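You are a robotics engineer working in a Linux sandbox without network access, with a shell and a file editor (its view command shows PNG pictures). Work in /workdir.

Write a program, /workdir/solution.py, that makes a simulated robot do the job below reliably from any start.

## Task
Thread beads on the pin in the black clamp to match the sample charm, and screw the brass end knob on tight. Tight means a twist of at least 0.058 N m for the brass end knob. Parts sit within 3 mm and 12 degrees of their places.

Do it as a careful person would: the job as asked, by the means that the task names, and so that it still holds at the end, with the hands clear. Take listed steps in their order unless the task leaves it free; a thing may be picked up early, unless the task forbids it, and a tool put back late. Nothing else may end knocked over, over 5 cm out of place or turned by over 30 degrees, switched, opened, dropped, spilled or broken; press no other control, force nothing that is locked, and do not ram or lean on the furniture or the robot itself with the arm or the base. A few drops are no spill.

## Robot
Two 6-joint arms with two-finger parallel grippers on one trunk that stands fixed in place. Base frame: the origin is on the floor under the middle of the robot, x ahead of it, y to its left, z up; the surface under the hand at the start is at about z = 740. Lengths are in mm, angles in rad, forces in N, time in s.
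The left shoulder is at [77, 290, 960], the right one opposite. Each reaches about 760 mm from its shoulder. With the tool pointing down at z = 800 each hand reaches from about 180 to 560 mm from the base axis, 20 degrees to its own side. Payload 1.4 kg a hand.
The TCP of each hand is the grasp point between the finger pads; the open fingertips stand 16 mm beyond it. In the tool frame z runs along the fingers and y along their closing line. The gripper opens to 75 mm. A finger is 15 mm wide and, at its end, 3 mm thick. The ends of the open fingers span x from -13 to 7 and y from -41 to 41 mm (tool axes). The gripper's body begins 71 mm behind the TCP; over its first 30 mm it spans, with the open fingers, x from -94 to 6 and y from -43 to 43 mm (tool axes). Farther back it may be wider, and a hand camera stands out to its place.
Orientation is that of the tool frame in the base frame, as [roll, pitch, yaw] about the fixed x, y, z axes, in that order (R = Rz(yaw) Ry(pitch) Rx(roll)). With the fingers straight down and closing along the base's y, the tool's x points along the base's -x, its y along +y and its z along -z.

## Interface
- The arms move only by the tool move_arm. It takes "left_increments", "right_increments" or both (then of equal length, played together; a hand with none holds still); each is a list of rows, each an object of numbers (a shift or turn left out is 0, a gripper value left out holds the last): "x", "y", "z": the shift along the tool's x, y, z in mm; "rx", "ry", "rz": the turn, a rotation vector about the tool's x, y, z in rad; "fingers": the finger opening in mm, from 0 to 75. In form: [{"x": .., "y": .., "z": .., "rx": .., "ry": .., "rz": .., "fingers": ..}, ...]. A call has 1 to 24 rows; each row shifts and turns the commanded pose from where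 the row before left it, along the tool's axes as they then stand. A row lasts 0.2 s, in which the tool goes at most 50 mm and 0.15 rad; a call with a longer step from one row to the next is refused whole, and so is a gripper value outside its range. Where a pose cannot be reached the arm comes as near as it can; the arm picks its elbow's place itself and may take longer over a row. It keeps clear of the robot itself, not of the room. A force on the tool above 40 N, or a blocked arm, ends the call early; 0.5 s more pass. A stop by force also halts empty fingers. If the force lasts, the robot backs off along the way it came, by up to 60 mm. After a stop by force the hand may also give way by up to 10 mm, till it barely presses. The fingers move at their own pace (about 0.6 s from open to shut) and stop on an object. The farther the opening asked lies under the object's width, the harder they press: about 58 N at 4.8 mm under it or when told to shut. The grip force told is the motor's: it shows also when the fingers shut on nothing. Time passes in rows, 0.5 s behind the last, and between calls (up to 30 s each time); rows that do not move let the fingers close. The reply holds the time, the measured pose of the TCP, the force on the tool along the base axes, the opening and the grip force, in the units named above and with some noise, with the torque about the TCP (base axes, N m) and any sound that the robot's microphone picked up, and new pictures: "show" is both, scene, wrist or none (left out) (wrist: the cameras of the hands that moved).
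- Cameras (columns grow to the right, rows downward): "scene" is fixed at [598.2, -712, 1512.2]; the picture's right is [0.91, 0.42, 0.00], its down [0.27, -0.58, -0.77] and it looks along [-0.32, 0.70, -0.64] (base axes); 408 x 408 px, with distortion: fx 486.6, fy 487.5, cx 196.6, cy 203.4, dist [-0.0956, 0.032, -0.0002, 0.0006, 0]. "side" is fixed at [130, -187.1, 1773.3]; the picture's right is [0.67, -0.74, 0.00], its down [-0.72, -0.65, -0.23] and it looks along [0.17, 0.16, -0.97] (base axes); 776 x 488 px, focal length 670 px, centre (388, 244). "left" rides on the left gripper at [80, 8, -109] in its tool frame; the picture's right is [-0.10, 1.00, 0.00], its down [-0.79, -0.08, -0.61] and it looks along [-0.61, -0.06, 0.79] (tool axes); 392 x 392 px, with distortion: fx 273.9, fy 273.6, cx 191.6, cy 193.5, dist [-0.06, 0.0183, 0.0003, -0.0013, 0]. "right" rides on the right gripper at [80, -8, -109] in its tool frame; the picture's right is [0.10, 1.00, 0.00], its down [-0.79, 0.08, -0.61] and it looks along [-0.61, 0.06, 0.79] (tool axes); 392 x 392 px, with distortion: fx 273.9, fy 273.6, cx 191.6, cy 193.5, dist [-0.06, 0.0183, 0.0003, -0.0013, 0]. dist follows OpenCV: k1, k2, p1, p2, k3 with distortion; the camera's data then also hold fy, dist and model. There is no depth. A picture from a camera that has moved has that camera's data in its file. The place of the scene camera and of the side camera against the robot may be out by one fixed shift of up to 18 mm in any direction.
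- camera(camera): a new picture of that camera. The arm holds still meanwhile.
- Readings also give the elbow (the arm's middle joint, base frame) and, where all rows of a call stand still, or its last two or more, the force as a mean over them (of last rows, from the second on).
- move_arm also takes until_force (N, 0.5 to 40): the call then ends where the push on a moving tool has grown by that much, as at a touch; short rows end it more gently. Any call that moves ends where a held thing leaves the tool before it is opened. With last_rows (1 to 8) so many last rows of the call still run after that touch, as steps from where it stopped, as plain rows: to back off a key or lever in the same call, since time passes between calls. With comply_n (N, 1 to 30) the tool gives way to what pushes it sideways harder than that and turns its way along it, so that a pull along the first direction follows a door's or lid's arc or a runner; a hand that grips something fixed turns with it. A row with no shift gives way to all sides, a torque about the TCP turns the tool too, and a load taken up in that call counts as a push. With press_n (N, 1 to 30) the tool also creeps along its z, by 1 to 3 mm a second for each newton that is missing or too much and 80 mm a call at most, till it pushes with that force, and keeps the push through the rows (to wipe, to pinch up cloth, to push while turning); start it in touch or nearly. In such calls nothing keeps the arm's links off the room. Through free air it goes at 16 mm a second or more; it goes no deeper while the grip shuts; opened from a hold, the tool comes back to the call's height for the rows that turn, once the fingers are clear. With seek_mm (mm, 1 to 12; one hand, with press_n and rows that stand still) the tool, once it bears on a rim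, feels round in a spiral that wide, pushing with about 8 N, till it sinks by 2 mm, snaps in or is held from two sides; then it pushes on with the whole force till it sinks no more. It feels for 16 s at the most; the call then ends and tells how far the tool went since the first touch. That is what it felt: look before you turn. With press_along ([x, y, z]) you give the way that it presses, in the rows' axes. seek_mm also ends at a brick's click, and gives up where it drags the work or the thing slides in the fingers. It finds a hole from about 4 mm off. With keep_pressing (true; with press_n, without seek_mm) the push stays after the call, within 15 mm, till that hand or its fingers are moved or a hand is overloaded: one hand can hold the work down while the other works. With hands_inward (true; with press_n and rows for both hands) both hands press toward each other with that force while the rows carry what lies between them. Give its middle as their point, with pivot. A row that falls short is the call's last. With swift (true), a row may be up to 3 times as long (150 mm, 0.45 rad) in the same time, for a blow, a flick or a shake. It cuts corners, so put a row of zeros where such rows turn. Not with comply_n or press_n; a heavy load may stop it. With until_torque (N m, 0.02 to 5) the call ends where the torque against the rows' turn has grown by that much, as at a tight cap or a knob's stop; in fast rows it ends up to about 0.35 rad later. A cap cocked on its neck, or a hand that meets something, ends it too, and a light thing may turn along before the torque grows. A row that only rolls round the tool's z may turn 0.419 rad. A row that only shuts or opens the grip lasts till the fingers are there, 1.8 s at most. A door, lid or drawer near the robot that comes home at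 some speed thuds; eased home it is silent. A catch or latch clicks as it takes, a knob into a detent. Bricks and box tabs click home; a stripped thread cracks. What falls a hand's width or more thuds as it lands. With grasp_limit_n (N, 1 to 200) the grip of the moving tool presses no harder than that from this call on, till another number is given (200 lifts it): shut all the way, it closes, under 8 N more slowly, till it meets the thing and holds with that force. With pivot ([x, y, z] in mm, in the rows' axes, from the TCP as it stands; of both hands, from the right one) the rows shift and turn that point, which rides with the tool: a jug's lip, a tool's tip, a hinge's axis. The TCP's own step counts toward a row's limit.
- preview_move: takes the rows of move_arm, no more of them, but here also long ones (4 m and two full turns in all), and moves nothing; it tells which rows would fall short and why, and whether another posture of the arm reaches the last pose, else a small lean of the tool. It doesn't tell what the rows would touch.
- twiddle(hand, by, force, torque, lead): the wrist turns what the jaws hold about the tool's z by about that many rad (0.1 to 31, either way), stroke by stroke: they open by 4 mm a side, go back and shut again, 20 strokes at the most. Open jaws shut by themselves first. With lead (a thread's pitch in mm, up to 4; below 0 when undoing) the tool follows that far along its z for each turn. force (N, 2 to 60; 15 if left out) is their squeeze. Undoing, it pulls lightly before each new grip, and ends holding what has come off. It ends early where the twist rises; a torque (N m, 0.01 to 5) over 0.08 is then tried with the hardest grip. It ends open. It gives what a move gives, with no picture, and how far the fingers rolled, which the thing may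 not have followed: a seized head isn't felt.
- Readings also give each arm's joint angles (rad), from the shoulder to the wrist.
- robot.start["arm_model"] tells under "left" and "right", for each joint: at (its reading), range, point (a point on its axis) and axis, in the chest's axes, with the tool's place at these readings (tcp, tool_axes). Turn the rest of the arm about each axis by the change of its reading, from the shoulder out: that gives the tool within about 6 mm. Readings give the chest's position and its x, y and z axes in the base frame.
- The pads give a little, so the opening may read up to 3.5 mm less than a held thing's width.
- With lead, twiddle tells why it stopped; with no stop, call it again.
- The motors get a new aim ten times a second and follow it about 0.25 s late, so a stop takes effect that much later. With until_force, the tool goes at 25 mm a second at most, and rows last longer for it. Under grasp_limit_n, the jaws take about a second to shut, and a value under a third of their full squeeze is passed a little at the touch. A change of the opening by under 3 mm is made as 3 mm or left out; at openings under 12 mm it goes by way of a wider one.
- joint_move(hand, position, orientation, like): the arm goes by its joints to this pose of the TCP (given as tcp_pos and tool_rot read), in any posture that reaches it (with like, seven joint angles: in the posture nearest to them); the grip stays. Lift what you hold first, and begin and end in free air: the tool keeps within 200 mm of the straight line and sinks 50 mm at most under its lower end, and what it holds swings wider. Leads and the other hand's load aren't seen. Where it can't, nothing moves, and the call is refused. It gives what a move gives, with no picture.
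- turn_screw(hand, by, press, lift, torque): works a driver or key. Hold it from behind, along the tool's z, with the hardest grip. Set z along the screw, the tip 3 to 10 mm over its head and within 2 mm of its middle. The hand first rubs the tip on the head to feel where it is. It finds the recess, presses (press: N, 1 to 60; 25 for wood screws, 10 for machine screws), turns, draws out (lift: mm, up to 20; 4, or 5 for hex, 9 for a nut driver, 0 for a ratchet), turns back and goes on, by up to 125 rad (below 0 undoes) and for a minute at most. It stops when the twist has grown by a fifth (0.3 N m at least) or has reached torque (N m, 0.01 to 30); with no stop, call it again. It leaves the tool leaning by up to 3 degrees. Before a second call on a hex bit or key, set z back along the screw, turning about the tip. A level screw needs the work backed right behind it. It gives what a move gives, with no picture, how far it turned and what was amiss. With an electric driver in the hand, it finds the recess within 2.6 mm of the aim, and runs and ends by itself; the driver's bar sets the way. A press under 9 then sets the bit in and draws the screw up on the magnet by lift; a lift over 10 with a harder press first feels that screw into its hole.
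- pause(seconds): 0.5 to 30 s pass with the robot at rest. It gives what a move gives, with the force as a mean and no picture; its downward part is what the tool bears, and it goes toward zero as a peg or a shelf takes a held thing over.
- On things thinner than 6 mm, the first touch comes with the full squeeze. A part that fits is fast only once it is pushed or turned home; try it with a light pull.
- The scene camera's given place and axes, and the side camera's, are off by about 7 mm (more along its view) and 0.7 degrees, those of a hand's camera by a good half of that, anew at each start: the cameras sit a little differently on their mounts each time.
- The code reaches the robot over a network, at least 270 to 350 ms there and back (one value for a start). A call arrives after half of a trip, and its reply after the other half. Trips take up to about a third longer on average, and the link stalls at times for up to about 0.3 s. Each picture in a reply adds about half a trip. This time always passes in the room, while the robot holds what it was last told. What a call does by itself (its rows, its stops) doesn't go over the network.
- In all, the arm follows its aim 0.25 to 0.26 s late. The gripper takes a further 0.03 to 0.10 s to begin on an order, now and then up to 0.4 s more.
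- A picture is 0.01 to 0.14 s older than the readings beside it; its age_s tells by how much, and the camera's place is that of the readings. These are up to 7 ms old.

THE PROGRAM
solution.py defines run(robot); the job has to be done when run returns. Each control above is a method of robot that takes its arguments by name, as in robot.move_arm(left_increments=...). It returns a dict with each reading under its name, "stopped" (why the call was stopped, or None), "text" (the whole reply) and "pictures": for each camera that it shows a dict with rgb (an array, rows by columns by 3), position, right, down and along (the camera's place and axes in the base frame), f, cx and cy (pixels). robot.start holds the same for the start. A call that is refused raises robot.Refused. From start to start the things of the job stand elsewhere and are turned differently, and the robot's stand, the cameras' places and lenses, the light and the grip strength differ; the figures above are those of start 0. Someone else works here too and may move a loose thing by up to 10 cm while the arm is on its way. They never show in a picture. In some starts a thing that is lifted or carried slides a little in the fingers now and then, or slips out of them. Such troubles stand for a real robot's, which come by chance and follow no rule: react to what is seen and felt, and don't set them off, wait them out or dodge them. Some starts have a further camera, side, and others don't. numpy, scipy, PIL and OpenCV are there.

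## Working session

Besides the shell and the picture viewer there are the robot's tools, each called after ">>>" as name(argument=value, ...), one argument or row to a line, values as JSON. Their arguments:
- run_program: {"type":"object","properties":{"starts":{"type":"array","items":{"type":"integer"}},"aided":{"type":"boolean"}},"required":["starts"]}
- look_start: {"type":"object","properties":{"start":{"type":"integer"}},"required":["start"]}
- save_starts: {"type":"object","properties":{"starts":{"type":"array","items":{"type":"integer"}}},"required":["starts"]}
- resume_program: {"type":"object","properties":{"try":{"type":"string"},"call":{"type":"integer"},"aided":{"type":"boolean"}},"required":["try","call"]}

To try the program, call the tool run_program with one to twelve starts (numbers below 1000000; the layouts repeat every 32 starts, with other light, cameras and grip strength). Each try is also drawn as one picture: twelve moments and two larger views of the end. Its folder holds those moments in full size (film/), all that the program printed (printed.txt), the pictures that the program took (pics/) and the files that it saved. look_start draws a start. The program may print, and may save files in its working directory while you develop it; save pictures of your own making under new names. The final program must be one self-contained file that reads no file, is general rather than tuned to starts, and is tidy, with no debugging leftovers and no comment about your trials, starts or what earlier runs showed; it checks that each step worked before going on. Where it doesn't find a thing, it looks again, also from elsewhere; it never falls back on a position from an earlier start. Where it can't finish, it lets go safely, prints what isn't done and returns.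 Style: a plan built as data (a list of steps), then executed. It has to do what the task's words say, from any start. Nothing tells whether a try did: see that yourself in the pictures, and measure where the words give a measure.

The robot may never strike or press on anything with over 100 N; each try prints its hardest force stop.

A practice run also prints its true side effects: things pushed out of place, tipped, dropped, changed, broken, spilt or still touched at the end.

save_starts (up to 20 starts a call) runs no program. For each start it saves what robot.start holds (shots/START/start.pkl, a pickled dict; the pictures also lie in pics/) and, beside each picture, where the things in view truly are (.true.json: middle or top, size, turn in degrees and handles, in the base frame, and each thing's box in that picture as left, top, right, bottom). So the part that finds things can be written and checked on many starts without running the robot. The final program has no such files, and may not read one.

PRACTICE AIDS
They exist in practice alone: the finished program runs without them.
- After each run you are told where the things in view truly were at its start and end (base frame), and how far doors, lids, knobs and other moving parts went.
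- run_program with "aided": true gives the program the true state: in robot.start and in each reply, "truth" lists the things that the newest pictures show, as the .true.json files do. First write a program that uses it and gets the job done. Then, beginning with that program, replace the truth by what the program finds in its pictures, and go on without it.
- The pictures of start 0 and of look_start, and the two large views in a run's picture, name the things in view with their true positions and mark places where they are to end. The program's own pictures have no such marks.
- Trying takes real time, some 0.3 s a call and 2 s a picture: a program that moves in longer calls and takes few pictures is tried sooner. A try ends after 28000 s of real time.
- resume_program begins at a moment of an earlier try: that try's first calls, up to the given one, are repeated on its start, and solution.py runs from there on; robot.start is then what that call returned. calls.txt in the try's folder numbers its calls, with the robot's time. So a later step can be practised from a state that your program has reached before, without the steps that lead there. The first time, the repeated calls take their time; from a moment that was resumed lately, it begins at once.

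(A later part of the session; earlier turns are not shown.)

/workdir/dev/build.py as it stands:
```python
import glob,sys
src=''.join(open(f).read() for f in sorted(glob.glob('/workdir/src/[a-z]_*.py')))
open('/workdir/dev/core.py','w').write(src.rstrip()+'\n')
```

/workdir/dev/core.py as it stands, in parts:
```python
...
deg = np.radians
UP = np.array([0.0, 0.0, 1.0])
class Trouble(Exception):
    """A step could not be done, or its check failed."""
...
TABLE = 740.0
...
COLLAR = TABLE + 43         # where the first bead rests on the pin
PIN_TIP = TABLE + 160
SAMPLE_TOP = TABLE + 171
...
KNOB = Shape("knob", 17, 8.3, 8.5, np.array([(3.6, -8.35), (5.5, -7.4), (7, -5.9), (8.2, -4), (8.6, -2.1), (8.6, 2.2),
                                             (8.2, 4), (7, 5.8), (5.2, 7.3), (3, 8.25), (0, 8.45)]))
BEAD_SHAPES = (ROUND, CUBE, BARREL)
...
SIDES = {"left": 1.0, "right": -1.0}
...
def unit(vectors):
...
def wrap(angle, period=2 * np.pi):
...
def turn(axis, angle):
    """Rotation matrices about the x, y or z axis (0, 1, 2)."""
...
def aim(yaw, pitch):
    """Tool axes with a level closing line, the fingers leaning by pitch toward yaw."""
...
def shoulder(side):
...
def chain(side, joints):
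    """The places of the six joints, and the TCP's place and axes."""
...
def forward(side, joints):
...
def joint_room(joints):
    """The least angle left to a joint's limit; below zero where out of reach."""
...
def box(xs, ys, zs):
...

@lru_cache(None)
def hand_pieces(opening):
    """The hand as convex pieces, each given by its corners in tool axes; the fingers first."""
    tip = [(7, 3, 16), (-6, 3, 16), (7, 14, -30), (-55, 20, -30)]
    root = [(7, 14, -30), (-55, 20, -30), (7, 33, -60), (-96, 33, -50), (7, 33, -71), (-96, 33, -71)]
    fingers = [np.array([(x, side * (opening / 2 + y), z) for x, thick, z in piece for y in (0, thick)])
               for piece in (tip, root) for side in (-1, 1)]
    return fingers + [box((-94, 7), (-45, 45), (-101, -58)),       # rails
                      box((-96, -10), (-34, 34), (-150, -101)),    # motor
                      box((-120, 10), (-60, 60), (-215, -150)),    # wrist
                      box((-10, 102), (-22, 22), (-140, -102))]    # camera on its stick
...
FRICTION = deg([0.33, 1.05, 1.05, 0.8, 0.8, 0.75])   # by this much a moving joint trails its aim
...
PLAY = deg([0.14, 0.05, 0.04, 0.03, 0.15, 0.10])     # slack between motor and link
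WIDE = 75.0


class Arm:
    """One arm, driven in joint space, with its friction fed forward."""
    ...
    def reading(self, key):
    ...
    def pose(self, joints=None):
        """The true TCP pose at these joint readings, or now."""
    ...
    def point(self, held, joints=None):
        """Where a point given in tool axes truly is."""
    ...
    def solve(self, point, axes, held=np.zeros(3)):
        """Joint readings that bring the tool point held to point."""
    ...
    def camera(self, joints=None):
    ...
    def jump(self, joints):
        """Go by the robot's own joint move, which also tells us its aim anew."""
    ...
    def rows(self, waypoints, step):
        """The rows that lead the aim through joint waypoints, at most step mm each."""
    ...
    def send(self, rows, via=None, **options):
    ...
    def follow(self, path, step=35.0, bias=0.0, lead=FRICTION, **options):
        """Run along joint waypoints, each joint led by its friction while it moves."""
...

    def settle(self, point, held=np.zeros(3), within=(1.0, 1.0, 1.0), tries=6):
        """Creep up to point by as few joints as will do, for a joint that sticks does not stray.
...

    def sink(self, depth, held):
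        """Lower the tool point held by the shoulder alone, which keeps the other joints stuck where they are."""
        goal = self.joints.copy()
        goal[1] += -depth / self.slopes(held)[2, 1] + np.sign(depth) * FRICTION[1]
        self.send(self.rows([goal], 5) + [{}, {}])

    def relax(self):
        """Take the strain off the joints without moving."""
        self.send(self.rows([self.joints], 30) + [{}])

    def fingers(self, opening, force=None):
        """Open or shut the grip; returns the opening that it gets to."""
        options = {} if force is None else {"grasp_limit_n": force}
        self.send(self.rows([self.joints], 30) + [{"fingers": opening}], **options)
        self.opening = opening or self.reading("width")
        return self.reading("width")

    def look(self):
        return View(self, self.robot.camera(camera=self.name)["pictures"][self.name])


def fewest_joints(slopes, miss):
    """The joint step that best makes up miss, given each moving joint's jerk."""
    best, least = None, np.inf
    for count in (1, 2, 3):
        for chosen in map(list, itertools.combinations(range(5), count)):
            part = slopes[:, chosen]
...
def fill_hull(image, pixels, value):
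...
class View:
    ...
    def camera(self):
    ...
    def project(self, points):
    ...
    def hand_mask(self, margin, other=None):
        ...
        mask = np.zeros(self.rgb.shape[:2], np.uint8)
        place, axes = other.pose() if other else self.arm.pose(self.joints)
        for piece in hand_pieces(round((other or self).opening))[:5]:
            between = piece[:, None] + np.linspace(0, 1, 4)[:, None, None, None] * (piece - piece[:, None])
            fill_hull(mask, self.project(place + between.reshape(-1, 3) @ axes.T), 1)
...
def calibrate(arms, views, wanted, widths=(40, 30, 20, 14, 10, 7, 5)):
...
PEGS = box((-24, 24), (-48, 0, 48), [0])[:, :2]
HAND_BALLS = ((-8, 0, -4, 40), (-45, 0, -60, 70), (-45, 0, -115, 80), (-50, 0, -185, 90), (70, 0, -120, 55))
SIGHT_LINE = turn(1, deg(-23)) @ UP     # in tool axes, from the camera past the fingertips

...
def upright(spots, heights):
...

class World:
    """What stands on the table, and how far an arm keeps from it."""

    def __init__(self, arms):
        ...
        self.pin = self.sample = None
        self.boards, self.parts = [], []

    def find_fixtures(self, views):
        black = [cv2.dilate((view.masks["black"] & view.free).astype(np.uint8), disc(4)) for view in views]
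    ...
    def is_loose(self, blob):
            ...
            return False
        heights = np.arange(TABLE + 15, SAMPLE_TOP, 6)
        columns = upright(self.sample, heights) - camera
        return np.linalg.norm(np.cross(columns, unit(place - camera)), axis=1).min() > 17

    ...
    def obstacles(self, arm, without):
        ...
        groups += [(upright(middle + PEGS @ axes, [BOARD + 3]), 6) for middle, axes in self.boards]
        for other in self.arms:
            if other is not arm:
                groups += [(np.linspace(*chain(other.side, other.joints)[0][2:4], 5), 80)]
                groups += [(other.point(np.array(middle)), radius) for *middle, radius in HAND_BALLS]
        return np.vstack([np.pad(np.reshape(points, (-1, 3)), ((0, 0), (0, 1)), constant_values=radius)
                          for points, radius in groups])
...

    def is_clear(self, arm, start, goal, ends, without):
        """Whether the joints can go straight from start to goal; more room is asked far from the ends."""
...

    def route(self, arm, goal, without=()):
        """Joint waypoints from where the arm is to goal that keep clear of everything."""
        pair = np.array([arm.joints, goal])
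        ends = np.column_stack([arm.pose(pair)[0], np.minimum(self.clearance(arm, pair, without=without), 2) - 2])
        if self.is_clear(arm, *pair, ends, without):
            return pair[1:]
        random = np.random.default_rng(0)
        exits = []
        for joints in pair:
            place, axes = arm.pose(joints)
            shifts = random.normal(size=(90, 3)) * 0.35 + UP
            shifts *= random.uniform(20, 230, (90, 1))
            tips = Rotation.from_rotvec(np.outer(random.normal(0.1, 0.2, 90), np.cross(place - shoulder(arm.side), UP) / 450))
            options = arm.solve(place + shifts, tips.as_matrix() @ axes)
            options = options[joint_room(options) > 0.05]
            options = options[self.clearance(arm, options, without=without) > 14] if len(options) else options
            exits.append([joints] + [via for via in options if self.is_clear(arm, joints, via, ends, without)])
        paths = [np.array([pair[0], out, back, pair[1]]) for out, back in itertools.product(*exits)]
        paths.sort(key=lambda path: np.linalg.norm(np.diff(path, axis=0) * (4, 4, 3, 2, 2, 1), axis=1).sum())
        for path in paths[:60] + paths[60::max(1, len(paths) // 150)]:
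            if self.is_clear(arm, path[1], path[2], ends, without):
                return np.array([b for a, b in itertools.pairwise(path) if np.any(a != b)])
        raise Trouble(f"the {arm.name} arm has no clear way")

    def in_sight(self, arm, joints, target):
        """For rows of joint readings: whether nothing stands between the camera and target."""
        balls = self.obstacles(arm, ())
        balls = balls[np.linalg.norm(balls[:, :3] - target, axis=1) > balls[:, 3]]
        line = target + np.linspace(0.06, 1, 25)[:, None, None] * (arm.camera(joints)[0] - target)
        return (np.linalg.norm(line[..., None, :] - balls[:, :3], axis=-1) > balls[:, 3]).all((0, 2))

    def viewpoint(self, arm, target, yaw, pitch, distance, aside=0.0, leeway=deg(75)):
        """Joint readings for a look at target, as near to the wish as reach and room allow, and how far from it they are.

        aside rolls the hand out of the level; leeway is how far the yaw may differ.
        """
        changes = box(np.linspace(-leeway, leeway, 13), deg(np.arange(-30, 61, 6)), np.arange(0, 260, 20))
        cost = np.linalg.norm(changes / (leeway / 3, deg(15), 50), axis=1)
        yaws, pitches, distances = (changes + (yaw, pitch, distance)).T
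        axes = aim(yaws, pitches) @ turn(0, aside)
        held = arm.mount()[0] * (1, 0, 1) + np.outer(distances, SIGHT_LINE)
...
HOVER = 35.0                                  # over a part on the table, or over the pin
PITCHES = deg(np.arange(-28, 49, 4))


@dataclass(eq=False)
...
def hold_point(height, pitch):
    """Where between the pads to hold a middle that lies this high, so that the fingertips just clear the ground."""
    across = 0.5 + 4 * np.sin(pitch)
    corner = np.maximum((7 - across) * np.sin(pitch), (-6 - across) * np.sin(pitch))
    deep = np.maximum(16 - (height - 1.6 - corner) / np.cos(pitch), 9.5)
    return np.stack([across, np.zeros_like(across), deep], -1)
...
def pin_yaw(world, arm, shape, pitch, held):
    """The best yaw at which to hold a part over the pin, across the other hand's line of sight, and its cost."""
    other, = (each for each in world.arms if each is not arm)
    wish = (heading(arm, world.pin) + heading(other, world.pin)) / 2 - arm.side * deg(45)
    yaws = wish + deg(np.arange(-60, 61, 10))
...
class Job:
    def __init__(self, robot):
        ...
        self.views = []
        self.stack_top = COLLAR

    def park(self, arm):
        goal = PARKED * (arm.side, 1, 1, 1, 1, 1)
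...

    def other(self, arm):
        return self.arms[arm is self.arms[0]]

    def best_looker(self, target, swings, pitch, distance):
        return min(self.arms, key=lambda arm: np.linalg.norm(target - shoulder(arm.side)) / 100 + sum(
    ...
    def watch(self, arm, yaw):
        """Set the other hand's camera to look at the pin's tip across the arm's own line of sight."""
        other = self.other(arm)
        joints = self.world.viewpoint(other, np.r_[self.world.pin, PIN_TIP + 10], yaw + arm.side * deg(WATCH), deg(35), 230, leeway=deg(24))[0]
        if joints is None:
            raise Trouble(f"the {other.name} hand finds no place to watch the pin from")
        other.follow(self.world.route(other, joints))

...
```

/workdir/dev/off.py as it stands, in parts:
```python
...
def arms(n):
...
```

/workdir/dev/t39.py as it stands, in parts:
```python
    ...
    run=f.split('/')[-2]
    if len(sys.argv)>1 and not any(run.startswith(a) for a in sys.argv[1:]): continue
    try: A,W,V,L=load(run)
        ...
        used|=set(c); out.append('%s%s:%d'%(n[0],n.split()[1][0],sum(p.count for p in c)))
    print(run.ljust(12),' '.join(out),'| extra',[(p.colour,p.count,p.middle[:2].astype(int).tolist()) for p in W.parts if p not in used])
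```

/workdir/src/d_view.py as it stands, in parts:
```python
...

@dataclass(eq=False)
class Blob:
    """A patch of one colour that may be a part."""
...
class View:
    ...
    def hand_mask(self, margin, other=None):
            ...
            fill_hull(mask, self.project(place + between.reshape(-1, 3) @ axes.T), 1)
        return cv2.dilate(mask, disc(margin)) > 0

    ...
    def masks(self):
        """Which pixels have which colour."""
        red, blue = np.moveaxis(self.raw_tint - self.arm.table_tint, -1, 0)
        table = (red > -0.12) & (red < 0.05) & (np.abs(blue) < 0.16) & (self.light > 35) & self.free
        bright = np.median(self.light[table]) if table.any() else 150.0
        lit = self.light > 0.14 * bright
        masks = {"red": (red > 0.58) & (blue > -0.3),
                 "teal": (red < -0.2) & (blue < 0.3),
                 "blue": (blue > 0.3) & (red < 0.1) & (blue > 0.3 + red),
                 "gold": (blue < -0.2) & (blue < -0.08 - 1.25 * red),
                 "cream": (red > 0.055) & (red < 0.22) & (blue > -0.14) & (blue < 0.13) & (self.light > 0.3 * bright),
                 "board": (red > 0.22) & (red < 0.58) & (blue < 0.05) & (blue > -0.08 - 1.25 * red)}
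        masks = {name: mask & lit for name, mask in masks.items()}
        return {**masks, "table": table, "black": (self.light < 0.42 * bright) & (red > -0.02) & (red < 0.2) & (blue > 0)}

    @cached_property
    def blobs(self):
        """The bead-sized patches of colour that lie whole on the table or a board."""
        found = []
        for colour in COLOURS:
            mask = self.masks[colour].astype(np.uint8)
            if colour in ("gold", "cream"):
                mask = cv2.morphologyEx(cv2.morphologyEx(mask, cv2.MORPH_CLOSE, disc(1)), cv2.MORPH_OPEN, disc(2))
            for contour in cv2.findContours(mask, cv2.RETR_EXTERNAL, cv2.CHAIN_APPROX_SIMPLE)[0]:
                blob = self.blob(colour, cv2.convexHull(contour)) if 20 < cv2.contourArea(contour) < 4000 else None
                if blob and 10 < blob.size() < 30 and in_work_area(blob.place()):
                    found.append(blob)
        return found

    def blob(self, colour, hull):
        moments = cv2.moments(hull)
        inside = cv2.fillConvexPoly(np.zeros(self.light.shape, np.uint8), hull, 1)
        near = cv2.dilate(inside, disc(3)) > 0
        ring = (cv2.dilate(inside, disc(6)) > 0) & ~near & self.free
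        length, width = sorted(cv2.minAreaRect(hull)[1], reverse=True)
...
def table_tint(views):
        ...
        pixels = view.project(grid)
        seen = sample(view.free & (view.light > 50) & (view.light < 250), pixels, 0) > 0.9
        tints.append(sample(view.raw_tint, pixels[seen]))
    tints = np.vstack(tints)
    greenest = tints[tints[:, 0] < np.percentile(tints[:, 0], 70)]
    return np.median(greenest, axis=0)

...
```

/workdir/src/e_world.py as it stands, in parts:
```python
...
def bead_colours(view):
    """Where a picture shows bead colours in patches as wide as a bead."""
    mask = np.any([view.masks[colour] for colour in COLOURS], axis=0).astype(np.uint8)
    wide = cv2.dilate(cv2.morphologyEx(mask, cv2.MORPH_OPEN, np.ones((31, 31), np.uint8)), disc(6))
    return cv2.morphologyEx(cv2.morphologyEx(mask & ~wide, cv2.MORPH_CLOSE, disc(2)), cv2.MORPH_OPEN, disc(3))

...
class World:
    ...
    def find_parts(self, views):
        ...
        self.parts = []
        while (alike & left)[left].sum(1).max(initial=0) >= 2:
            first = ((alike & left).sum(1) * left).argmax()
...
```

```bash
cd /workdir; python - <<'EOF'
s=open('src/d_view.py').read()
old=s[s.index("        red, blue = np.moveaxis(self.raw_tint - self.arm.table_tint, -1, 0)"):s.index("    def blob(self, colour, hull):")]
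new='''        red, blue = np.moveaxis(self.raw_tint - self.arm.table_tint, -1, 0)
        lost_green = np.where(self.rgb[..., 1] > 246, blue.clip(0), 0)      # green is the first to burn out
        red, blue = red - lost_green, blue - lost_green
        table = (red > -0.12) & (red < 0.05) & (np.abs(blue) < 0.16) & (self.light > 35) & self.free
        bright = np.median(self.light[table]) if table.any() else 150.0
        lit = self.light > 0.14 * bright
        masks = {"red": (red > 0.58) & (blue > -0.3),
                 "teal": (red < -0.2) & (blue < 0.3),
                 "blue": (blue > 0.3) & (red < 0.1) & (blue > 0.3 + red),
                 "gold": (blue < -0.2) & (blue < -0.08 - 1.25 * red),
                 "cream": (red > 0.055) & (red < 0.22) & (blue > -0.14) & (blue < 0.13) & (self.light > 0.3 * bright),
                 "board": (red > 0.22) & (red < 0.58) & (blue < 0.05) & (blue > -0.08 - 1.25 * red)}
        masks = {name: mask & lit for name, mask in masks.items()}
        masks["cream"] |= narrow(self.rgb[..., :2].min(2) > 249, 45)
        masks["gold"] |= narrow(masks["board"], 17) & grown(masks["gold"], 2)
        return {**masks, "table": table, "black": (self.light < 0.42 * bright) & (red > -0.02) & (red < 0.2) & (blue > 0)}

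    @cached_property
    def blobs(self):
        """The bead-sized patches of colour that lie whole on the table or a board."""
        found = []
        for colour in COLOURS:
            mask = self.masks[colour].astype(np.uint8)
            if colour in ("gold", "cream"):
                mask = cv2.morphologyEx(cv2.morphologyEx(mask, cv2.MORPH_CLOSE, disc(2)), cv2.MORPH_OPEN, disc(2))
            for contour in cv2.findContours(mask, cv2.RETR_EXTERNAL, cv2.CHAIN_APPROX_SIMPLE)[0]:
                blob = self.blob(colour, cv2.convexHull(contour)) if 20 < cv2.contourArea(contour) < 4000 else None
                if blob and 9 < blob.size() < 30 and in_work_area(blob.place()):
                    found.append(blob)
        return found

'''
s=s.replace(old,new)
s=s.replace('''@dataclass(eq=False)
class Blob:''','''def grown(mask, radius):
    return cv2.dilate(mask.astype(np.uint8), disc(radius)) > 0


def narrow(mask, width):
    """The bits of a mask that do not belong to a patch as wide as this."""
    return mask & ~grown(cv2.morphologyEx(mask.astype(np.uint8), cv2.MORPH_OPEN, np.ones((width, width), np.uint8)), 6)


@dataclass(eq=False)
class Blob:''')
s=s.replace('''        seen = sample(view.free & (view.light > 50) & (view.light < 250), pixels, 0) > 0.9
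        tints.append(sample(view.raw_tint, pixels[seen]))
    tints = np.vstack(tints)
    greenest = tints[tints[:, 0] < np.percentile(tints[:, 0], 70)]
    return np.median(greenest, axis=0)''','''        seen = sample(view.free & (view.light > 50) & (view.light < 250), pixels, 0) > 0.9
        tints.append(sample(view.raw_tint, pixels[seen]))
    tints = np.vstack(tints)
    alike = np.abs(tints[:, 0] - np.percentile(tints[:, 0], 15)) < 0.045
    return np.median(tints[alike], axis=0)''')
s=s.replace("        return cv2.dilate(mask, disc(margin)) > 0","        return grown(mask, margin)")
s=s.replace('''        near = cv2.dilate(inside, disc(3)) > 0
        ring = (cv2.dilate(inside, disc(6)) > 0) & ~near & self.free''','''        near = grown(inside, 3)
        ring = grown(inside, 6) & ~near & self.free''')
open('src/d_view.py','w').write(s)
s=open('src/e_world.py').read()
s=s.replace('''    mask = np.any([view.masks[colour] for colour in COLOURS], axis=0).astype(np.uint8)
    wide = cv2.dilate(cv2.morphologyEx(mask, cv2.MORPH_OPEN, np.ones((31, 31), np.uint8)), disc(6))
    return cv2.morphologyEx(cv2.morphologyEx(mask & ~wide, cv2.MORPH_CLOSE, disc(2)), cv2.MORPH_OPEN, disc(3))''','''    mask = narrow(np.any([view.masks[colour] for colour in COLOURS], axis=0), 31).astype(np.uint8)
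    return cv2.morphologyEx(cv2.morphologyEx(mask, cv2.MORPH_CLOSE, disc(2)), cv2.MORPH_OPEN, disc(3))''')
s=s.replace("while (alike & left)[left].sum(1).max(initial=0) >= 2:","while left.any():")
open('src/e_world.py','w').write(s)
s=open('dev/t39.py').read()
s=s.replace("    T={}\n","    old=[a.table_tint for a in A]\n    for a in A: a.table_tint=table_tint([v for v in V if v.arm is a])\n    T={}\n").replace("print(run.ljust(12),","print(run.ljust(12),np.round(np.ravel([a.table_tint for a in A])-np.ravel(old),2)[::2],").replace("if len(sys.argv)>1","if run<'013' or len(sys.argv)>1").replace("(p.colour,p.count,p.middle[:2].astype(int).tolist())","'%s%d@%d,%d'%(p.colour[0],p.count,*p.middle[:2])")
open('dev/t39.py','w').write(s)
EOF
python dev/build.py; cd dev; timeout 550 python t39.py
```

```text
013_start0   [0. 0.] bb:7 bc:11 be:10 cc:9 cr:4 rc:7 rr:6 tb:10 tr:7 yr:9 | extra ['c1@615,-268', 'c1@495,51', 'c1@182,216']
013_start11  [0. 0.] bb:8 bc:9 be:10 cc:8 cr:11 rc:5 rr:7 tb:8 tr:7 yr:6 | extra ['c1@189,322', 'c1@433,160', 'c1@191,103', 'c1@194,75']
013_start15  [ 0. -0.] bb:7 bc:7 be:9 cc:4 cr:11 rc:4 rr:10 tb:8 tr:5 yr:7 | extra ['c1@187,169', 'c1@186,135', 'c1@195,95']
013_start16  [0. 0.] bb:10 bc:6 be:7 cc:5 cr:9 rc:4 rr:6 tb:9 tr:3 yr:10 | extra ['c1@303,99', 'c1@405,-164', 'c1@565,260', 'c1@511,59', 'c1@276,-166', 'c1@253,-137']
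013_start18  [0. 0.] bb:6 bc:10 be:8 cc:7 cr:4 rc:8 rr:8 tb:11 tr:9 yr:8 | extra ['c1@185,184', 'c1@668,-377', 'c1@562,-183', 'c1@486,39', 'c1@476,-385', 'c1@372,-372', 'c1@515,-381', 'c1@235,92', 'c1@269,180', 'c1@281,-224', 'c1@444,-13']
013_start19  [ 0. -0.] bb:10 bc:3 be:9 cc:7 cr:8 rc:4 rr:7 tb:7 tr:5 yr:6 | extra ['c1@555,0', 'c1@599,65', 'c1@605,7', 'c1@287,-92', 'c1@232,-7', 'c1@204,-3', 'c1@398,55', 'c1@434,4', 'c1@341,79']
013_start21  [0. 0.] bb:7 bc:10 be:12 cc:7 cr:10 rc:6 rr:5 tb:6 tr:8 yr:2 | extra ['c1@216,120', 'c1@186,301', 'c1@651,-398', 'c1@207,-121', 'c1@248,-65', 'c1@185,-45']
013_start23  [-0.06  0.  ] bb:9 bc:7 be:6 cc:4 cr:9 rc:6 rr:8 tb:7 tr:5 yr:9 | extra ['c1@406,208', 'c1@403,137', 'c1@324,155', 'c1@236,-169', 'c1@228,-137']
013_start25  [0. 0.] bb:10 bc:11 be:10 cc:5 cr:10 rc:7 rr:6 tb:9 tr:6 yr:7 | extra ['c1@185,315', 'c1@182,-37', 'c1@202,252', 'c1@194,41']
013_start26  [0. 0.] bb:10 bc:11 be:7 cc:9 cr:8 rc:6 rr:8 tb:10 tr:6 yr:8 | extra ['c1@185,222', 'c1@441,5', 'c1@426,123', 'c1@420,162', 'c1@233,111', 'c1@237,-161']
013_start31  [0. 0.] bb:9 bc:4 be:10 cc:11 cr:10 rc:3 rr:2 tb:6 tr:5 yr:7 | extra ['c1@187,318', 'c1@555,32', 'c1@439,332', 'c1@245,140']
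013_start5   [-0.  0.] bb:8 bc:9 be:8 cc:7 cr:2 rc:9 rr:5 tb:10 tr:10 yr:6 | extra ['c2@466,56', 'c1@322,277', 'c1@586,-187', 'c1@576,66', 'c1@498,58', 'c1@389,85', 'c1@396,120', 'c1@691,-81', 'c1@396,-200', 'c1@307,-16', 'g1@522,94', 'c1@257,105', 'c1@278,203', 'c1@649,86']
014_start12  [0. 0.] bb:8 bc:9 be:13 cc:9 cr:10 rc:8 rr:9 tb:11 tr:9 yr:5 | extra ['g1@495,16', 'c1@233,189', 'c1@523,170', 'c1@242,-12', 'c1@228,-174']
014_start3   [0. 0.] bb:8 bc:11 be:5 cc:9 cr:11 rc:10 rr:4 tb:5 tr:7 yr:10 | extra ['c1@188,199', 'c1@557,-201', 'c1@641,-104', 'c1@523,-138', 'c1@508,-109', 'c1@238,109', 'c1@231,173', 'c1@516,137', 'c1@349,129', 'c1@585,-33']
015_start10  [0. 0.] bb:9 bc:9 be:10 cc:3 cr:10 rc:7 rr:7 tb:9 tr:7 yr:2 | extra ['c2@234,-170', 'g1@491,21', 'c1@573,16', 'c1@235,104', 'c1@231,190', 'c1@235,-232', 'c1@512,127', 'c1@239,-61']
015_start13  [0. 0.] bb:10 bc:6 be:2 cc:3 cr:8 rc:6 rr:5 tb:9 tr:6 yr:11 | extra ['c1@523,26', 'c1@429,21', 'c1@231,107', 'c1@226,206', 'c1@230,-152']
015_start20  [0. 0.] bb:10 bc:8 be:7 cc:9 cr:9 rc:4 rr:11 tb:9 tr:6 yr:3 | extra ['c1@186,311', 'c1@183,-37', 'c1@538,-13']
015_start3   [0. 0.] bb:8 bc:10 be:5 cc:9 cr:11 rc:10 rr:4 tb:5 tr:7 yr:11 | extra ['c1@188,199', 'c1@644,-106', 'c1@525,-144', 'c1@238,109', 'c1@231,172', 'c1@516,138', 'c1@448,61', 'c1@350,125']
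016_start10 skip <class 'KeyError'>
016_start20 skip <class 'KeyError'>
```

```bash
cd /workdir; python - <<'EOF'
s=open('src/e_world.py').read()
s=s.replace("while left.any():","while (alike & left)[left].sum(1).max(initial=0) >= 2:")
s=s.replace("HAND_BALLS = ((-8, 0, -4, 40), (-45, 0, -60, 70), (-45, 0, -115, 80), (-50, 0, -185, 90), (70, 0, -120, 55))\n","")
s=s.replace('''class World:
''','''@lru_cache(None)
def hand_points(opening):
    """Points that fill the hand, in tool axes."""
    grid = box(np.arange(-110, 111, 22), np.arange(-55, 56, 22), np.arange(-205, 20, 22))
    outside = np.min([(grid @ faces[:, :3].T + faces[:, 3]).max(1) for faces in hand_faces(opening)], axis=0)
    return np.vstack([grid[(outside < 6) & (outside > -20)], *hand_pieces(opening)[:2]])


class World:
''')
s=s.replace('''                groups += [(np.linspace(*chain(other.side, other.joints)[0][2:4], 5), 80)]
                groups += [(other.point(np.array(middle)), radius) for *middle, radius in HAND_BALLS]''','''                place, axes = other.pose()
                groups += [(np.linspace(*chain(other.side, other.joints)[0][2:4], 5), 80),
                           (place + hand_points(round(other.opening)) @ axes.T - 10 * UP, 28)]''')
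old=s[s.index("    def is_clear(self"):s.index("    def viewpoint(self")]
new='''    def route(self, arm, goal, without=()):
        """Joint waypoints from where the arm is to goal that keep clear of everything."""
        pair = np.array([arm.joints, goal])
        ends, slack = arm.pose(pair)[0], np.minimum(self.clearance(arm, pair, without=without), 2) - 2
        random = np.random.default_rng(0)

        def is_clear(start, end, growth):
            """Whether the joints can go straight; the room asked grows with the distance from the route's ends."""
            far = np.linalg.norm(np.diff(forward(arm.side, np.linspace(start, end, 5))[0], axis=0), axis=1).sum()
            path = np.linspace(start, end, int(far / 10 + np.abs(end - start).max() / 0.08) + 2)
            away = np.linalg.norm(arm.pose(path)[0][:, None] - ends, axis=-1)
            needed = np.minimum((slack + growth * away).min(1), 14)
            return all((self.clearance(arm, path[some], without=without) >= needed[some]).all()
                       for some in (slice(0, None, 5), slice(None)))

        def exits(joints, growth, count):
            place, axes = arm.pose(joints)
            shifts = unit(random.normal(size=(count, 3)) * random.uniform(0.1, 1.2, (count, 1)) + UP)
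            tips = np.outer(random.normal(0.1, 0.2, count), np.cross(place - shoulder(arm.side), UP) / 450)
            vias = arm.solve(place + shifts * random.uniform(20, 230, (count, 1)), Rotation.from_rotvec(tips).as_matrix() @ axes)
            vias = vias[joint_room(vias) > 0.05]
            vias = vias[self.clearance(arm, vias, without=without) > 14] if len(vias) else vias
            return [joints] + [via for via in vias if is_clear(joints, via, growth)]

        if is_clear(*pair, 0.2):
            return pair[1:]
        for growth, count in ((0.2, 70), (0.07, 250)):
            paths = [np.array([pair[0], out, back, pair[1]])
                     for out, back in itertools.product(*(exits(joints, growth, count) for joints in pair))]
            paths.sort(key=lambda path: np.linalg.norm(np.diff(path, axis=0) * (4, 4, 3, 2, 2, 1), axis=1).sum())
            for path in paths[:60] + paths[60::max(1, len(paths) // 150)]:
                if is_clear(path[1], path[2], growth):
                    return np.array([b for a, b in itertools.pairwise(path) if np.any(a != b)])
        raise Trouble(f"the {arm.name} arm has no clear way")

    def in_sight(self, arm, joints, target):
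        """For rows of joint readings: whether nothing stands between the camera and target."""
        balls = self.obstacles(arm, ())
        balls = balls[np.linalg.norm(balls[:, :3] - target, axis=1) > 1.5 * balls[:, 3]]
        line = target + np.linspace(0.06, 1, 20)[:, None, None] * (arm.camera(joints)[0] - target)
        return (np.linalg.norm(line[..., None, :] - balls[:, :3], axis=-1) > balls[:, 3]).all((0, 2))

'''
s=s.replace(old,new)
s=s.replace('''        heights = np.arange(TABLE + 15, SAMPLE_TOP, 6)
        columns = upright(self.sample, heights) - camera
        return np.linalg.norm(np.cross(columns, unit(place - camera)), axis=1).min() > 17''','''        columns = np.vstack([upright(self.sample, np.arange(TABLE + 15, SAMPLE_TOP, 6)),
                             upright(self.pin, np.arange(COLLAR, self.stack_top, 6))])
        return np.linalg.norm(np.cross(columns - camera, unit(place - camera)), axis=1).min() > 17''')
s=s.replace("        self.boards, self.parts = [], []\n","        self.stack_top = COLLAR\n        self.boards, self.parts = [], []\n")
open('src/e_world.py','w').write(s)

s=open('src/c_arm.py').read()
old=s[s.index("    def sink(self"):s.index("    def relax(self")]
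new='''    def sink(self, depth, held):
        """Lower the tool point held by the shoulder alone, which leaves the other joints stuck where they are.

        It pushes with a few newtons at most; returns whether it got all the way.
        """
        goal, lead = self.point(held)[2] - depth, FRICTION[1]
        for _ in range(5):
            joints = self.joints.copy()
            joints[1] += min((goal - self.point(held)[2]) / self.slopes(held)[2, 1] + lead, PUSH + deg(0.3))
            self.send(self.rows([joints], 5) + [{}, {}])
            lead = (self.command - self.joints)[1]
            if self.point(held)[2] < goal + 1.2:
                return True
            if lead > PUSH:
                break
        return False

    def sinking_way(self, held):
        """How the tool point held shifts for each mm that it sinks."""
        way = self.slopes(held)[:, 1]
        return -way / way[2]

'''
s=s.replace(old,new)
s=s.replace("WIDE = 75.0\n","PUSH = deg(2.4)                                       # a shoulder this far behind its aim is bearing on something\nWIDE = 75.0\n")
s=s.replace("itertools.combinations(range(5), count)","itertools.combinations(range(6), count)")
s=s.replace("within=(1.0, 1.0, 1.0), tries=6):","within=(1.0, 1.0, 1.0), tries=8):")
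open('src/c_arm.py','w').write(s)

s=open('src/f_fit.py').read()
s+='''


def seen_aside(view, part, middle, axes, way, hidden, rise):
    """How far along way, and how far up, a half hidden part lies from middle in a picture; and how well it shows."""
    pixels, normals = outline(view, part.shape, middle, axes, 64)
    shown = sample(hidden, pixels) < 0.5
    pixels, normals = pixels[shown], normals[shown]
    colour, black = view.masks[part.colour], view.masks["black"]
    slopes = view.project(middle + np.array([way, UP])) - view.project(middle)
    steps = box(np.arange(-7, 7.01, 0.1), np.arange(-1, 1.01, 0.1) * rise, [0])[:, :2]
    moved = pixels + (steps @ slopes)[:, None]
    strength = edge_strength(view, moved, normals)
    score = strength / (strength + 0.05)
    if part.colour == "cream":
        score = score * (1 - sample(black, moved - 1.5 * normals))
    else:
        inside, outside = (sample(colour, moved + step * normals) for step in (-1.5, 2.5))
        score = score * (0.3 + 0.7 * inside) * (1 - 0.5 * outside) + 0.1 * (inside - outside)
    score = score.sum(1) / (len(pixels) + 4) - (steps / (45, 4.7 * rise)) ** 2 @ (1, 1)
    step, design = steps[score.argmax()], normals @ slopes.T
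    for span in (1.5, 1.0):
        moved = pixels + step @ slopes
        offsets, trust = edges(view, moved, normals, span)
        offsets = offsets + design @ step
        if part.colour == "cream":
            trust = trust * (1 - sample(black, moved - 2 * normals))
        else:
            trust = trust * sample(colour, moved - 2.5 * normals) * (1 - 0.8 * sample(black, moved + 2 * normals))
        for _ in range(4):
            weighed = design.T * trust / (1 + ((offsets - design @ step) / (0.3 * span)) ** 2)
            step = np.linalg.solve(weighed @ design + np.diag([0.01, 0.7 / rise ** 2]), weighed @ offsets)
    return step, score.max()
'''
open('src/f_fit.py','w').write(s)

s=open('src/g_plan.py').read()
s=s.replace("- arm.side * deg(45)","- arm.side * WATCH[0] / 2")
s=s.replace("PITCHES = deg(np.arange(-28, 49, 4))\n","PITCHES = deg(np.arange(-28, 49, 4))\nWATCH = deg([137, 55, 120])                   # angles between the two hands' lines of sight at the pin\n")
s=s.replace("    deep = np.maximum(16 - (height - 1.6 - corner) / np.cos(pitch), 9.5)","    deep = np.maximum(16 - (height - 2.2 - corner) / np.cos(pitch), 9.5)")
s=s.replace("    across = 0.5 + 4 * np.sin(pitch)\n","    across = 3 * np.sin(pitch)\n")
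open('src/g_plan.py','w').write(s)
EOF
cat > src/h_hand.py <<'EOF'


# ---------------------------------------------------------------- handling a part

SQUEEZE = 20.0
GAP = 9.0            # between the pin's tip and a part that is being lined up
say = print


def shares(yaw, *allowed):
    """The matrix that maps an error to its share of what is allowed along yaw, across it and upward."""
    return turn(2, yaw).T / np.array(allowed)[:, None]


def lowest_fingertip(arm):
    place, axes = arm.pose()
    return place[2] + (np.vstack(hand_pieces(round(arm.opening))[:2]) @ axes[2]).min()


def sight(arm, part, span, spread):
    """Correct a lying part's place by one more picture."""
    view = arm.look()
    pixel, fill = colour_spot(view, part.colour, part.middle, span)
    if fill < 0.1:
        raise Trouble(f"the {part.colour} part is no longer where it was")
    place, fault = place_in(view, part.shape, moved_to(view, part.middle, pixel), part.axes, 5, part.colour)
    before = part.middle
    part.middle = meet([view], [place], part.middle, spread)[0]
    say(" sight", part.middle - before, "fill %.2f fault %.2f" % (fill, fault))


def touch_down(arm, middle, held):
    """Lower the tool point held toward middle till the hand, or what it holds, bears on the ground."""
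    for rise in (4, -3, -8):
        arm.settle(middle + rise * UP - 5 * arm.sinking_way(held) * (1, 1, 0), held, (1.5, 1.5, 2.5), tries=4)
        if not arm.sink(11, held):
            return
    raise Trouble("the fingers find no ground")


def take(grip):
    """From over the part: bring the fingers round it, shut them and lift it."""
    arm, part = grip.arm, grip.part
    sight(arm, part, 12, (4, 4, 1.5))
    arm.line(part.middle + 18 * UP, grip.axes, grip.held, step=10)
    sight(arm, part, 6, (2, 2, 0.7))
    arm.line(part.middle + 7 * UP, grip.axes, grip.held, step=6)
    sight(arm, part, 6, (2, 2, 0.7))
    touch_down(arm, part.middle, grip.held)
    height = lowest_fingertip(arm) + rest_height(part.shape, part.axes)
    say(" touch %.1f" % (height - part.middle[2]), turn(2, grip.yaw).T @ (arm.point(grip.held) - part.middle), arm.reading("mean force"))
    if abs(height - part.middle[2]) > 12:
        raise Trouble("the fingers bear on something")
    part.middle = np.r_[part.middle[:2], height]
    sight(arm, part, 9, (6, 6, 0.1))
    for _ in range(4):
        ok = arm.settle(part.middle, grip.held, shares(grip.yaw, 1.3, 0.3, 1.1), tries=12)
        sight(arm, part, 4, (1, 1, 2))
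        miss = shares(grip.yaw, 2, 0.5, 2) @ (part.middle - arm.point(grip.held))
        say(" at", ok, miss * (2, 0.5, 2))
        if np.abs(miss).max() < 1:
            break
    place, axes = arm.pose()
    grip.held, grip.part_axes = (part.middle - place) @ axes * (1, 0, 1), axes.T @ part.axes
    width = arm.fingers(0, SQUEEZE)
    say(" width", width, arm.reading("grasp_force"))
    if abs(width - part.shape.width + 0.8) > 2.5:
        raise Trouble(f"the fingers did not close on the {part.colour} part as they should")
    arm.line(arm.point(grip.held) + HOVER * UP, grip.axes, grip.held, step=10)
    check_hold(grip, arm.look())


def check_hold(grip, view):
    """See how the part sits between the fingers; returns its place."""
    part, (place, axes) = grip.part, grip.arm.pose(view.joints)
    if grip.arm.reading("width") < part.shape.width - 4:
        raise Trouble(f"the {part.colour} part has slipped from the fingers")
    middle = place + axes @ grip.held
    seen, fault = place_in(view, part.shape, middle, axes @ grip.part_axes, 8, part.colour)
    say(" hold", grip.held, (seen - middle) @ axes, "fault %.2f" % fault)
    grip.held = (seen - place) @ axes
    return seen


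class Lineup:
    """One hand holds a part over the pin; its own camera shows the error across, the other hand's the error along."""

    def __init__(self, world, grip, yaw):
        self.world, self.grip, self.yaw, self.arm = world, grip, yaw, grip.arm
        self.watcher = world.other(grip.arm)
        self.axes = aim(yaw, grip.pitch)
        self.tip = self.watched_tip = np.r_[world.pin, PIN_TIP]     # as each of the two arms reckons

    def watch_from(self, angle):
        joints = self.world.viewpoint(self.watcher, self.tip + 10 * UP, self.yaw + self.arm.side * angle,
                                      deg(37), 190, leeway=deg(18))[0]
        if joints is None:
            raise Trouble(f"the {self.watcher.name} hand finds no place to watch the pin from")
        self.watcher.follow(self.world.route(self.watcher, joints))

    def tip_in(self, view, tip, covered):
        """The tip's place in a picture; of a tip that may be covered by so many mm, only the place sideways."""
        foot = np.r_[tip[:2], tip[2] + self.world.stack_top - PIN_TIP]
        if covered is not None and tip[2] - covered < foot[2] + 3:
            return tip
        seen, clarity = pin_tip_in(view, tip - (covered or 0) * UP, foot, 12 if covered is None else 5)
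        say("  pin", view.arm.name, seen - tip, "clarity %.2f" % clarity)
        if covered is None:
            return seen
        across = unit(np.cross(seen - view.camera()[0], UP))
        return tip + across * (across @ (seen - tip)) if clarity > 0.3 else tip

    def measure(self, covered=None):
        """Learn from both hands' pictures where the tip is for the holding arm."""
        grip = self.grip
        own, side = self.arm.look(), self.watcher.look()
        middle = check_hold(grip, own)
        tip, self.watched_tip = self.tip_in(own, self.tip, covered), self.tip_in(side, self.watched_tip, covered)
        way = unit((tip - own.camera()[0]) * (1, 1, covered is None))
        shift, (place, axes) = self.watched_tip - tip, self.arm.pose(own.joints)
        near = max(hand_pieces(round(self.arm.opening))[:2], key=lambda finger: finger.mean(0) @ axes.T @ (side.camera()[0] - middle))
        hidden = np.zeros(side.light.shape, np.uint8)
        fill_hull(hidden, side.project(place + shift + near @ axes.T), 1)
        (far, high), score = seen_aside(side, grip.part, middle + shift, axes @ grip.part_axes, way, grown(hidden, 2),
                                        4.0 if covered else 1.5)
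        self.tip = tip - far * way - high * UP
        say(" measure far %.2f high %.2f score %.2f" % (far, high, score), "tip", self.tip, "miss", self.miss())

    def miss(self):
        """From where the mouth would get by sinking to the tip: along the yaw, across it; and the gap."""
        gap = self.arm.point(self.grip.mouth)[2] - self.tip[2]
        landing = self.arm.point(self.grip.mouth) + gap * self.arm.sinking_way(self.grip.mouth)
        return np.r_[(self.tip - landing) @ turn(2, self.yaw)[:, :2], gap]

    def line_up(self, offset):
        """Bring the mouth to where sinking takes it onto the tip, or offset beyond it along the yaw."""
        arm, grip = self.arm, self.grip
        arm.line(self.tip + 2 * GAP * UP, self.axes, grip.mouth, step=8)
        arm.settle(self.tip + 2 * GAP * UP, grip.mouth, (3, 3, 3))
        self.measure()
        for _ in range(5):
            way = arm.sinking_way(grip.mouth)
            slant = np.eye(3) + np.outer(way * (1, 1, 0), UP)
            arm.settle(self.tip + offset * turn(2, self.yaw)[:, 0] - GAP * way, grip.mouth,
                       shares(self.yaw, 0.4, 0.25, 2.5) @ slant, tries=16)
            self.measure(covered=0)
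            if np.hypot(*(self.miss()[:2] + (offset, 0))) < 0.55:
                return

    def enter(self, depth):
        """Sink onto the pin; returns whether the tip is now in the hole, which it enters by depth."""
        went = self.arm.sink(self.miss()[2] + depth + 1, self.grip.mouth)
        by_reading = -self.miss()[2]
        self.measure(covered=max(by_reading, 0) + 3)
        offset = (self.tip - self.arm.point(self.grip.mouth)) @ turn(2, self.yaw)
        say(" SUNK", went, "%.1f" % by_reading, offset, self.arm.reading("mean force"))
        return offset[2] > 0.55 * depth and np.hypot(*offset[:2]) < 3.5
EOF
cat > src/k_job.py <<'EOF'


# ---------------------------------------------------------------- the job

PARKED = deg([20, -2, 5, -8, 0, 0])
SURVEY = ((200, 170, -15, 0), (230, 290, 0, 0), (420, 300, 25, 8), (620, 290, -20, 0), (630, 110, 25, -8),
          (470, 140, -35, 0), (630, 20, 10, 0), (560, -40, -10, 0), (380, 10, 15, -10), (300, -90, 20, 0),
          (210, -30, 5, 0), (200, 60, -10, 10), (300, 130, 35, 0))     # x, y, swing and roll of each look


class Job:
    def __init__(self, robot):
        self.arms = [Arm(robot, name) for name in SIDES]
        self.world = World(self.arms)

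    def park(self, arm):
        goal = PARKED * (arm.side, 1, 1, 1, 1, 1)
        if np.abs(arm.joints - goal).max() > deg(4):
            arm.follow(self.world.route(arm, goal))

    def go(self, arm, goal, without=()):
        """Take one arm to joint readings by a clear way, the other one being parked."""
        self.park(self.world.other(arm))
        arm.follow(self.world.route(arm, goal, without))

    def look(self, arm, target, swing, pitch, distance, aside=0.0):
        self.park(self.world.other(arm))
        joints = self.world.viewpoint(arm, target, heading(arm, target) + swing, pitch, distance, aside)[0]
        if joints is None:
            raise Trouble(f"the {arm.name} hand finds no place to look from")
        self.go(arm, joints)
        return arm.look()

    def get_ready(self):
        for arm in self.arms:
            arm.jump(arm.joints)
            place, axes = arm.pose()
            if place[2] < SAMPLE_TOP + 60:
                arm.line(np.r_[place[:2], SAMPLE_TOP + 75], aim(np.arctan2(-axes[0, 1], axes[1, 1]), deg(5)))
            if arm.reading("width") < WIDE - 2:
                arm.fingers(WIDE)

    def survey(self):
        """Look over the table with both hands, learn the arms' errors and find the things."""
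        world, views = self.world, []
        for arm in self.arms:
            own = [self.look(arm, np.array([x, y * arm.side, TABLE]), deg(swing * arm.side), deg(-12), 330, deg(aside * arm.side))
                   for x, y, swing, aside in SURVEY]
            arm.table_tint = table_tint(own)
            views += own
        calibrate(self.arms, views, lambda blob: True)
        world.find_fixtures(views)
        calibrate(self.arms, views, world.is_loose, (7, 5, 4, 3, 3))
        world.find_fixtures(views)
        world.find_boards(views)
        world.find_parts(views)

    def best_looker(self, target, swings, pitch, distance):
        return min(self.arms, key=lambda arm: np.linalg.norm(target - shoulder(arm.side)) / 100 + sum(
            self.world.viewpoint(arm, target, heading(arm, target) + swing, pitch, distance)[1] for swing in swings))

    def inspect(self, part, arm=None):
        """Look at a part from three sides to learn its shape, its axes and its place."""
        swings = deg([-50, 0, 50])
        for each in self.arms:
            self.park(each)
        arm = arm or self.best_looker(part.middle, swings, deg(5), 170)
        views, spots = [], []
        for swing in swings:
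            view = self.look(arm, part.middle, swing, deg(5), 170)
            pixel, fill = colour_spot(view, part.colour, part.middle, 14)
            if fill > 0.1:
                views.append(view)
                spots.append(moved_to(view, part.middle, pixel))
        if len(views) < 2:
            raise Trouble(f"the {part.colour} part is no longer where it was")
        shapes = BEAD_SHAPES + (KNOB,) * (part.colour == "gold")
        part.shape, part.axes, places, fault = recognise(views, spots, part.colour, shapes)
        height = self.world.floor(part.middle[None])[0] + rest_height(part.shape, part.axes)
        part.middle, miss = meet(views, places, np.r_[part.middle[:2], height], (10, 10, 0.5))
        say("inspect", arm.name, part.colour, part.shape.name, part.middle, "tilt %.0f fault %.2f miss %.1f" % (np.degrees(np.arccos(part.axes[2, 2])), fault, miss))

    def pick(self, grip):
        arm, part = grip.arm, grip.part
        arm.fingers(grip.opening)
        self.go(arm, arm.solve(part.middle + HOVER * UP, grip.axes, grip.held), without=(part,))
        take(grip)
        self.world.parts.remove(part)

    def set_on_pin(self, grip, depth):
        """Line the held part's hole up with the pin, and lower it till the pin is depth deep in it."""
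        arm, world = grip.arm, self.world
        lineup = Lineup(world, grip, pin_yaw(world, arm, grip.part.shape, grip.pitch, grip.held)[0])
        self.go(arm, arm.solve(lineup.tip + HOVER * UP, lineup.axes, grip.mouth))
        arm.line(lineup.tip + 2 * GAP * UP, lineup.axes, grip.mouth, step=8)
        for angle in WATCH:
            lineup.watch_from(angle)
            for offset in (0, 0.9, -0.9):
                lineup.line_up(offset)
                if lineup.enter(depth):
                    self.park(lineup.watcher)
                    return lineup
                arm.line(arm.point(grip.mouth) + 2 * GAP * UP, lineup.axes, grip.mouth, step=8)
        raise Trouble("the pin does not go into the hole")

    def thread(self, grip):
        arm, shape, world = grip.arm, grip.part.shape, self.world
        lineup = self.set_on_pin(grip, 10)
        depth = min(PIN_TIP - world.stack_top - 7, 55)
        arm.line(lineup.tip - depth * UP, lineup.axes, grip.mouth, step=8)
        say(" low", arm.point(grip.mouth) - lineup.tip, arm.reading("mean force"))
        arm.fingers(shape.width + 22)
        arm.line(lineup.tip + HOVER * UP, lineup.axes, grip.mouth, step=15)
        arm.fingers(WIDE)
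        self.look(arm, np.r_[world.pin, world.stack_top + shape.below], 0, deg(40), 200)
        world.stack_top += shape.below + shape.above
EOF
python - <<'EOF'
s=open('/workdir/src/e_world.py').read()
s=s.replace('''    def find_fixtures(self''','''    def other(self, arm):
        return self.arms[arm is self.arms[0]]

    def find_fixtures(self''')
old=s[s.index("        for other in self.arms:\n            if other is not arm:"):s.index("        return np.vstack([np.pad(")]
s=s.replace(old,'''        other = self.other(arm)
        place, axes = other.pose()
        groups += [(np.linspace(*chain(other.side, other.joints)[0][2:4], 5), 80),
                   (place + hand_points(round(other.opening)) @ axes.T - 10 * UP, 28)]
''')
open('/workdir/src/e_world.py','w').write(s)
s=open('/workdir/src/g_plan.py').read()
s=s.replace('''    other, = (each for each in world.arms if each is not arm)
    wish = (heading(arm, world.pin) + heading(other, world.pin)) / 2''','''    wish = (heading(arm, world.pin) + heading(world.other(arm), world.pin)) / 2''')
open('/workdir/src/g_plan.py','w').write(s)
EOF
python dev/build.py; cd dev; cat > t41.py <<'EOF'
# watcher feasibility on the true layouts
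from t25 import *
import core as C
print(len(C.hand_points(20)))
for s in range(0,32,3):
    W,P=world(s)
    if W is None: continue
    out=[]; t=time.process_time()
    for n in NEED[::2]:
        if n not in P: continue
        for a in W.arms: a.joints=C.PARKED*(a.side,1,1,1,1,1); a.opening=75
        g=C.grip_for_pin(W,P[n])
        if not g: out.append('none'); continue
        a=g.arm; o=W.other(a); yaw=C.pin_yaw(W,a,P[n].shape,g.pitch,g.held)[0]; tip=np.r_[W.pin,900]
        a.joints=a.solve(tip+18*C.UP,C.aim(yaw,g.pitch),g.mouth); a.opening=20
        j,c=W.viewpoint(o,tip+10*C.UP,yaw+a.side*C.WATCH[0],C.deg(37),190,leeway=C.deg(18))
        if j is None: out.append('%s nowatch'%a.name[0]); continue
        r=tip-o.camera(j)[0]
        try: k=len(W.route(o,j))
        except C.Trouble: k=-1
        out.append('%s p%2.0f y%4.0f az%4.0f el%3.0f d%3.0f r%d'%(a.name[0],np.degrees(g.pitch),np.degrees(yaw),a.side*np.degrees(C.wrap(np.arctan2(r[1],r[0])-yaw)),np.degrees(np.arcsin(-C.unit(r)[2])),np.linalg.norm(r),k))
    print(s,' | '.join(out),'%.1fs'%(time.process_time()-t))
EOF
timeout 550 python t41.py
```

```text
240
0 l p-4 y-117 az 129 el  2 d310 r-1 | r p20 y  70 az 139 el  8 d251 r1 | l p44 y -67 az 142 el 26 d254 r1 | l p 4 y -67 az 139 el  8 d291 r1 6.5s
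3 r p20 y  66 az 139 el  8 d251 r1 | r p24 y  66 az 139 el 20 d273 r1 | r p20 y  66 az 139 el  8 d251 r1 | r p24 y  66 az 139 el 20 d273 r1 3.0s
6 r p44 y  75 az 139 el 20 d253 r1 | l p20 y -62 az 139 el  8 d251 r1 | r p28 y  75 az 139 el 14 d252 r1 | l p16 y -62 az 139 el 14 d272 r1 5.5s
9 none | r p12 y  66 az 136 el 14 d272 r1 | r p16 y  66 az 139 el 14 d272 r1 | r p28 y  66 az 139 el 14 d252 r1 3.4s
12 l p24 y -67 az 139 el 20 d273 r1 | r p28 y  70 az 139 el 14 d252 r1 | l p24 y -67 az 139 el 20 d273 r1 | r p32 y  70 az 139 el 26 d274 r1 3.2s
15 l p16 y -57 az 139 el 14 d272 r1 | l p20 y -57 az 139 el  8 d251 r1 | l p16 y -57 az 139 el 14 d272 r1 | l p28 y -57 az 139 el 14 d252 r1 5.2s
18 r p28 y  61 az 139 el 14 d252 r1 | r p48 y  61 az 139 el 26 d254 r1 | r p24 y  61 az 139 el 20 d273 r1 | r p44 y  61 az 139 el 20 d253 r1 2.7s
21 l p20 y -67 az 139 el  8 d251 r1 | l p20 y -67 az 139 el  8 d251 r1 | l p20 y -67 az 139 el  8 d251 r1 | r p20 y  70 az 139 el  8 d251 r1 4.9s
24 r p40 y  70 az 139 el 20 d253 r1 | r p28 y  70 az 139 el 14 d252 r1 | l p-4 y-117 az 139 el  2 d290 r2 | r p16 y  70 az 139 el 14 d272 r2 8.0s
27 r p16 y  66 az 139 el 14 d272 r1 | r p20 y  66 az 139 el  8 d251 r1 | l p20 y -71 az 139 el  8 d251 r1 | l p24 y -71 az 139 el 20 d273 r1 4.7s
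30 r p24 y  51 az 139 el 20 d273 r1 | l p44 y -66 az 139 el 20 d253 r1 | r p24 y  51 az 139 el 20 d273 r1 | r p24 y  51 az 139 el 20 d273 r1 3.1s
```

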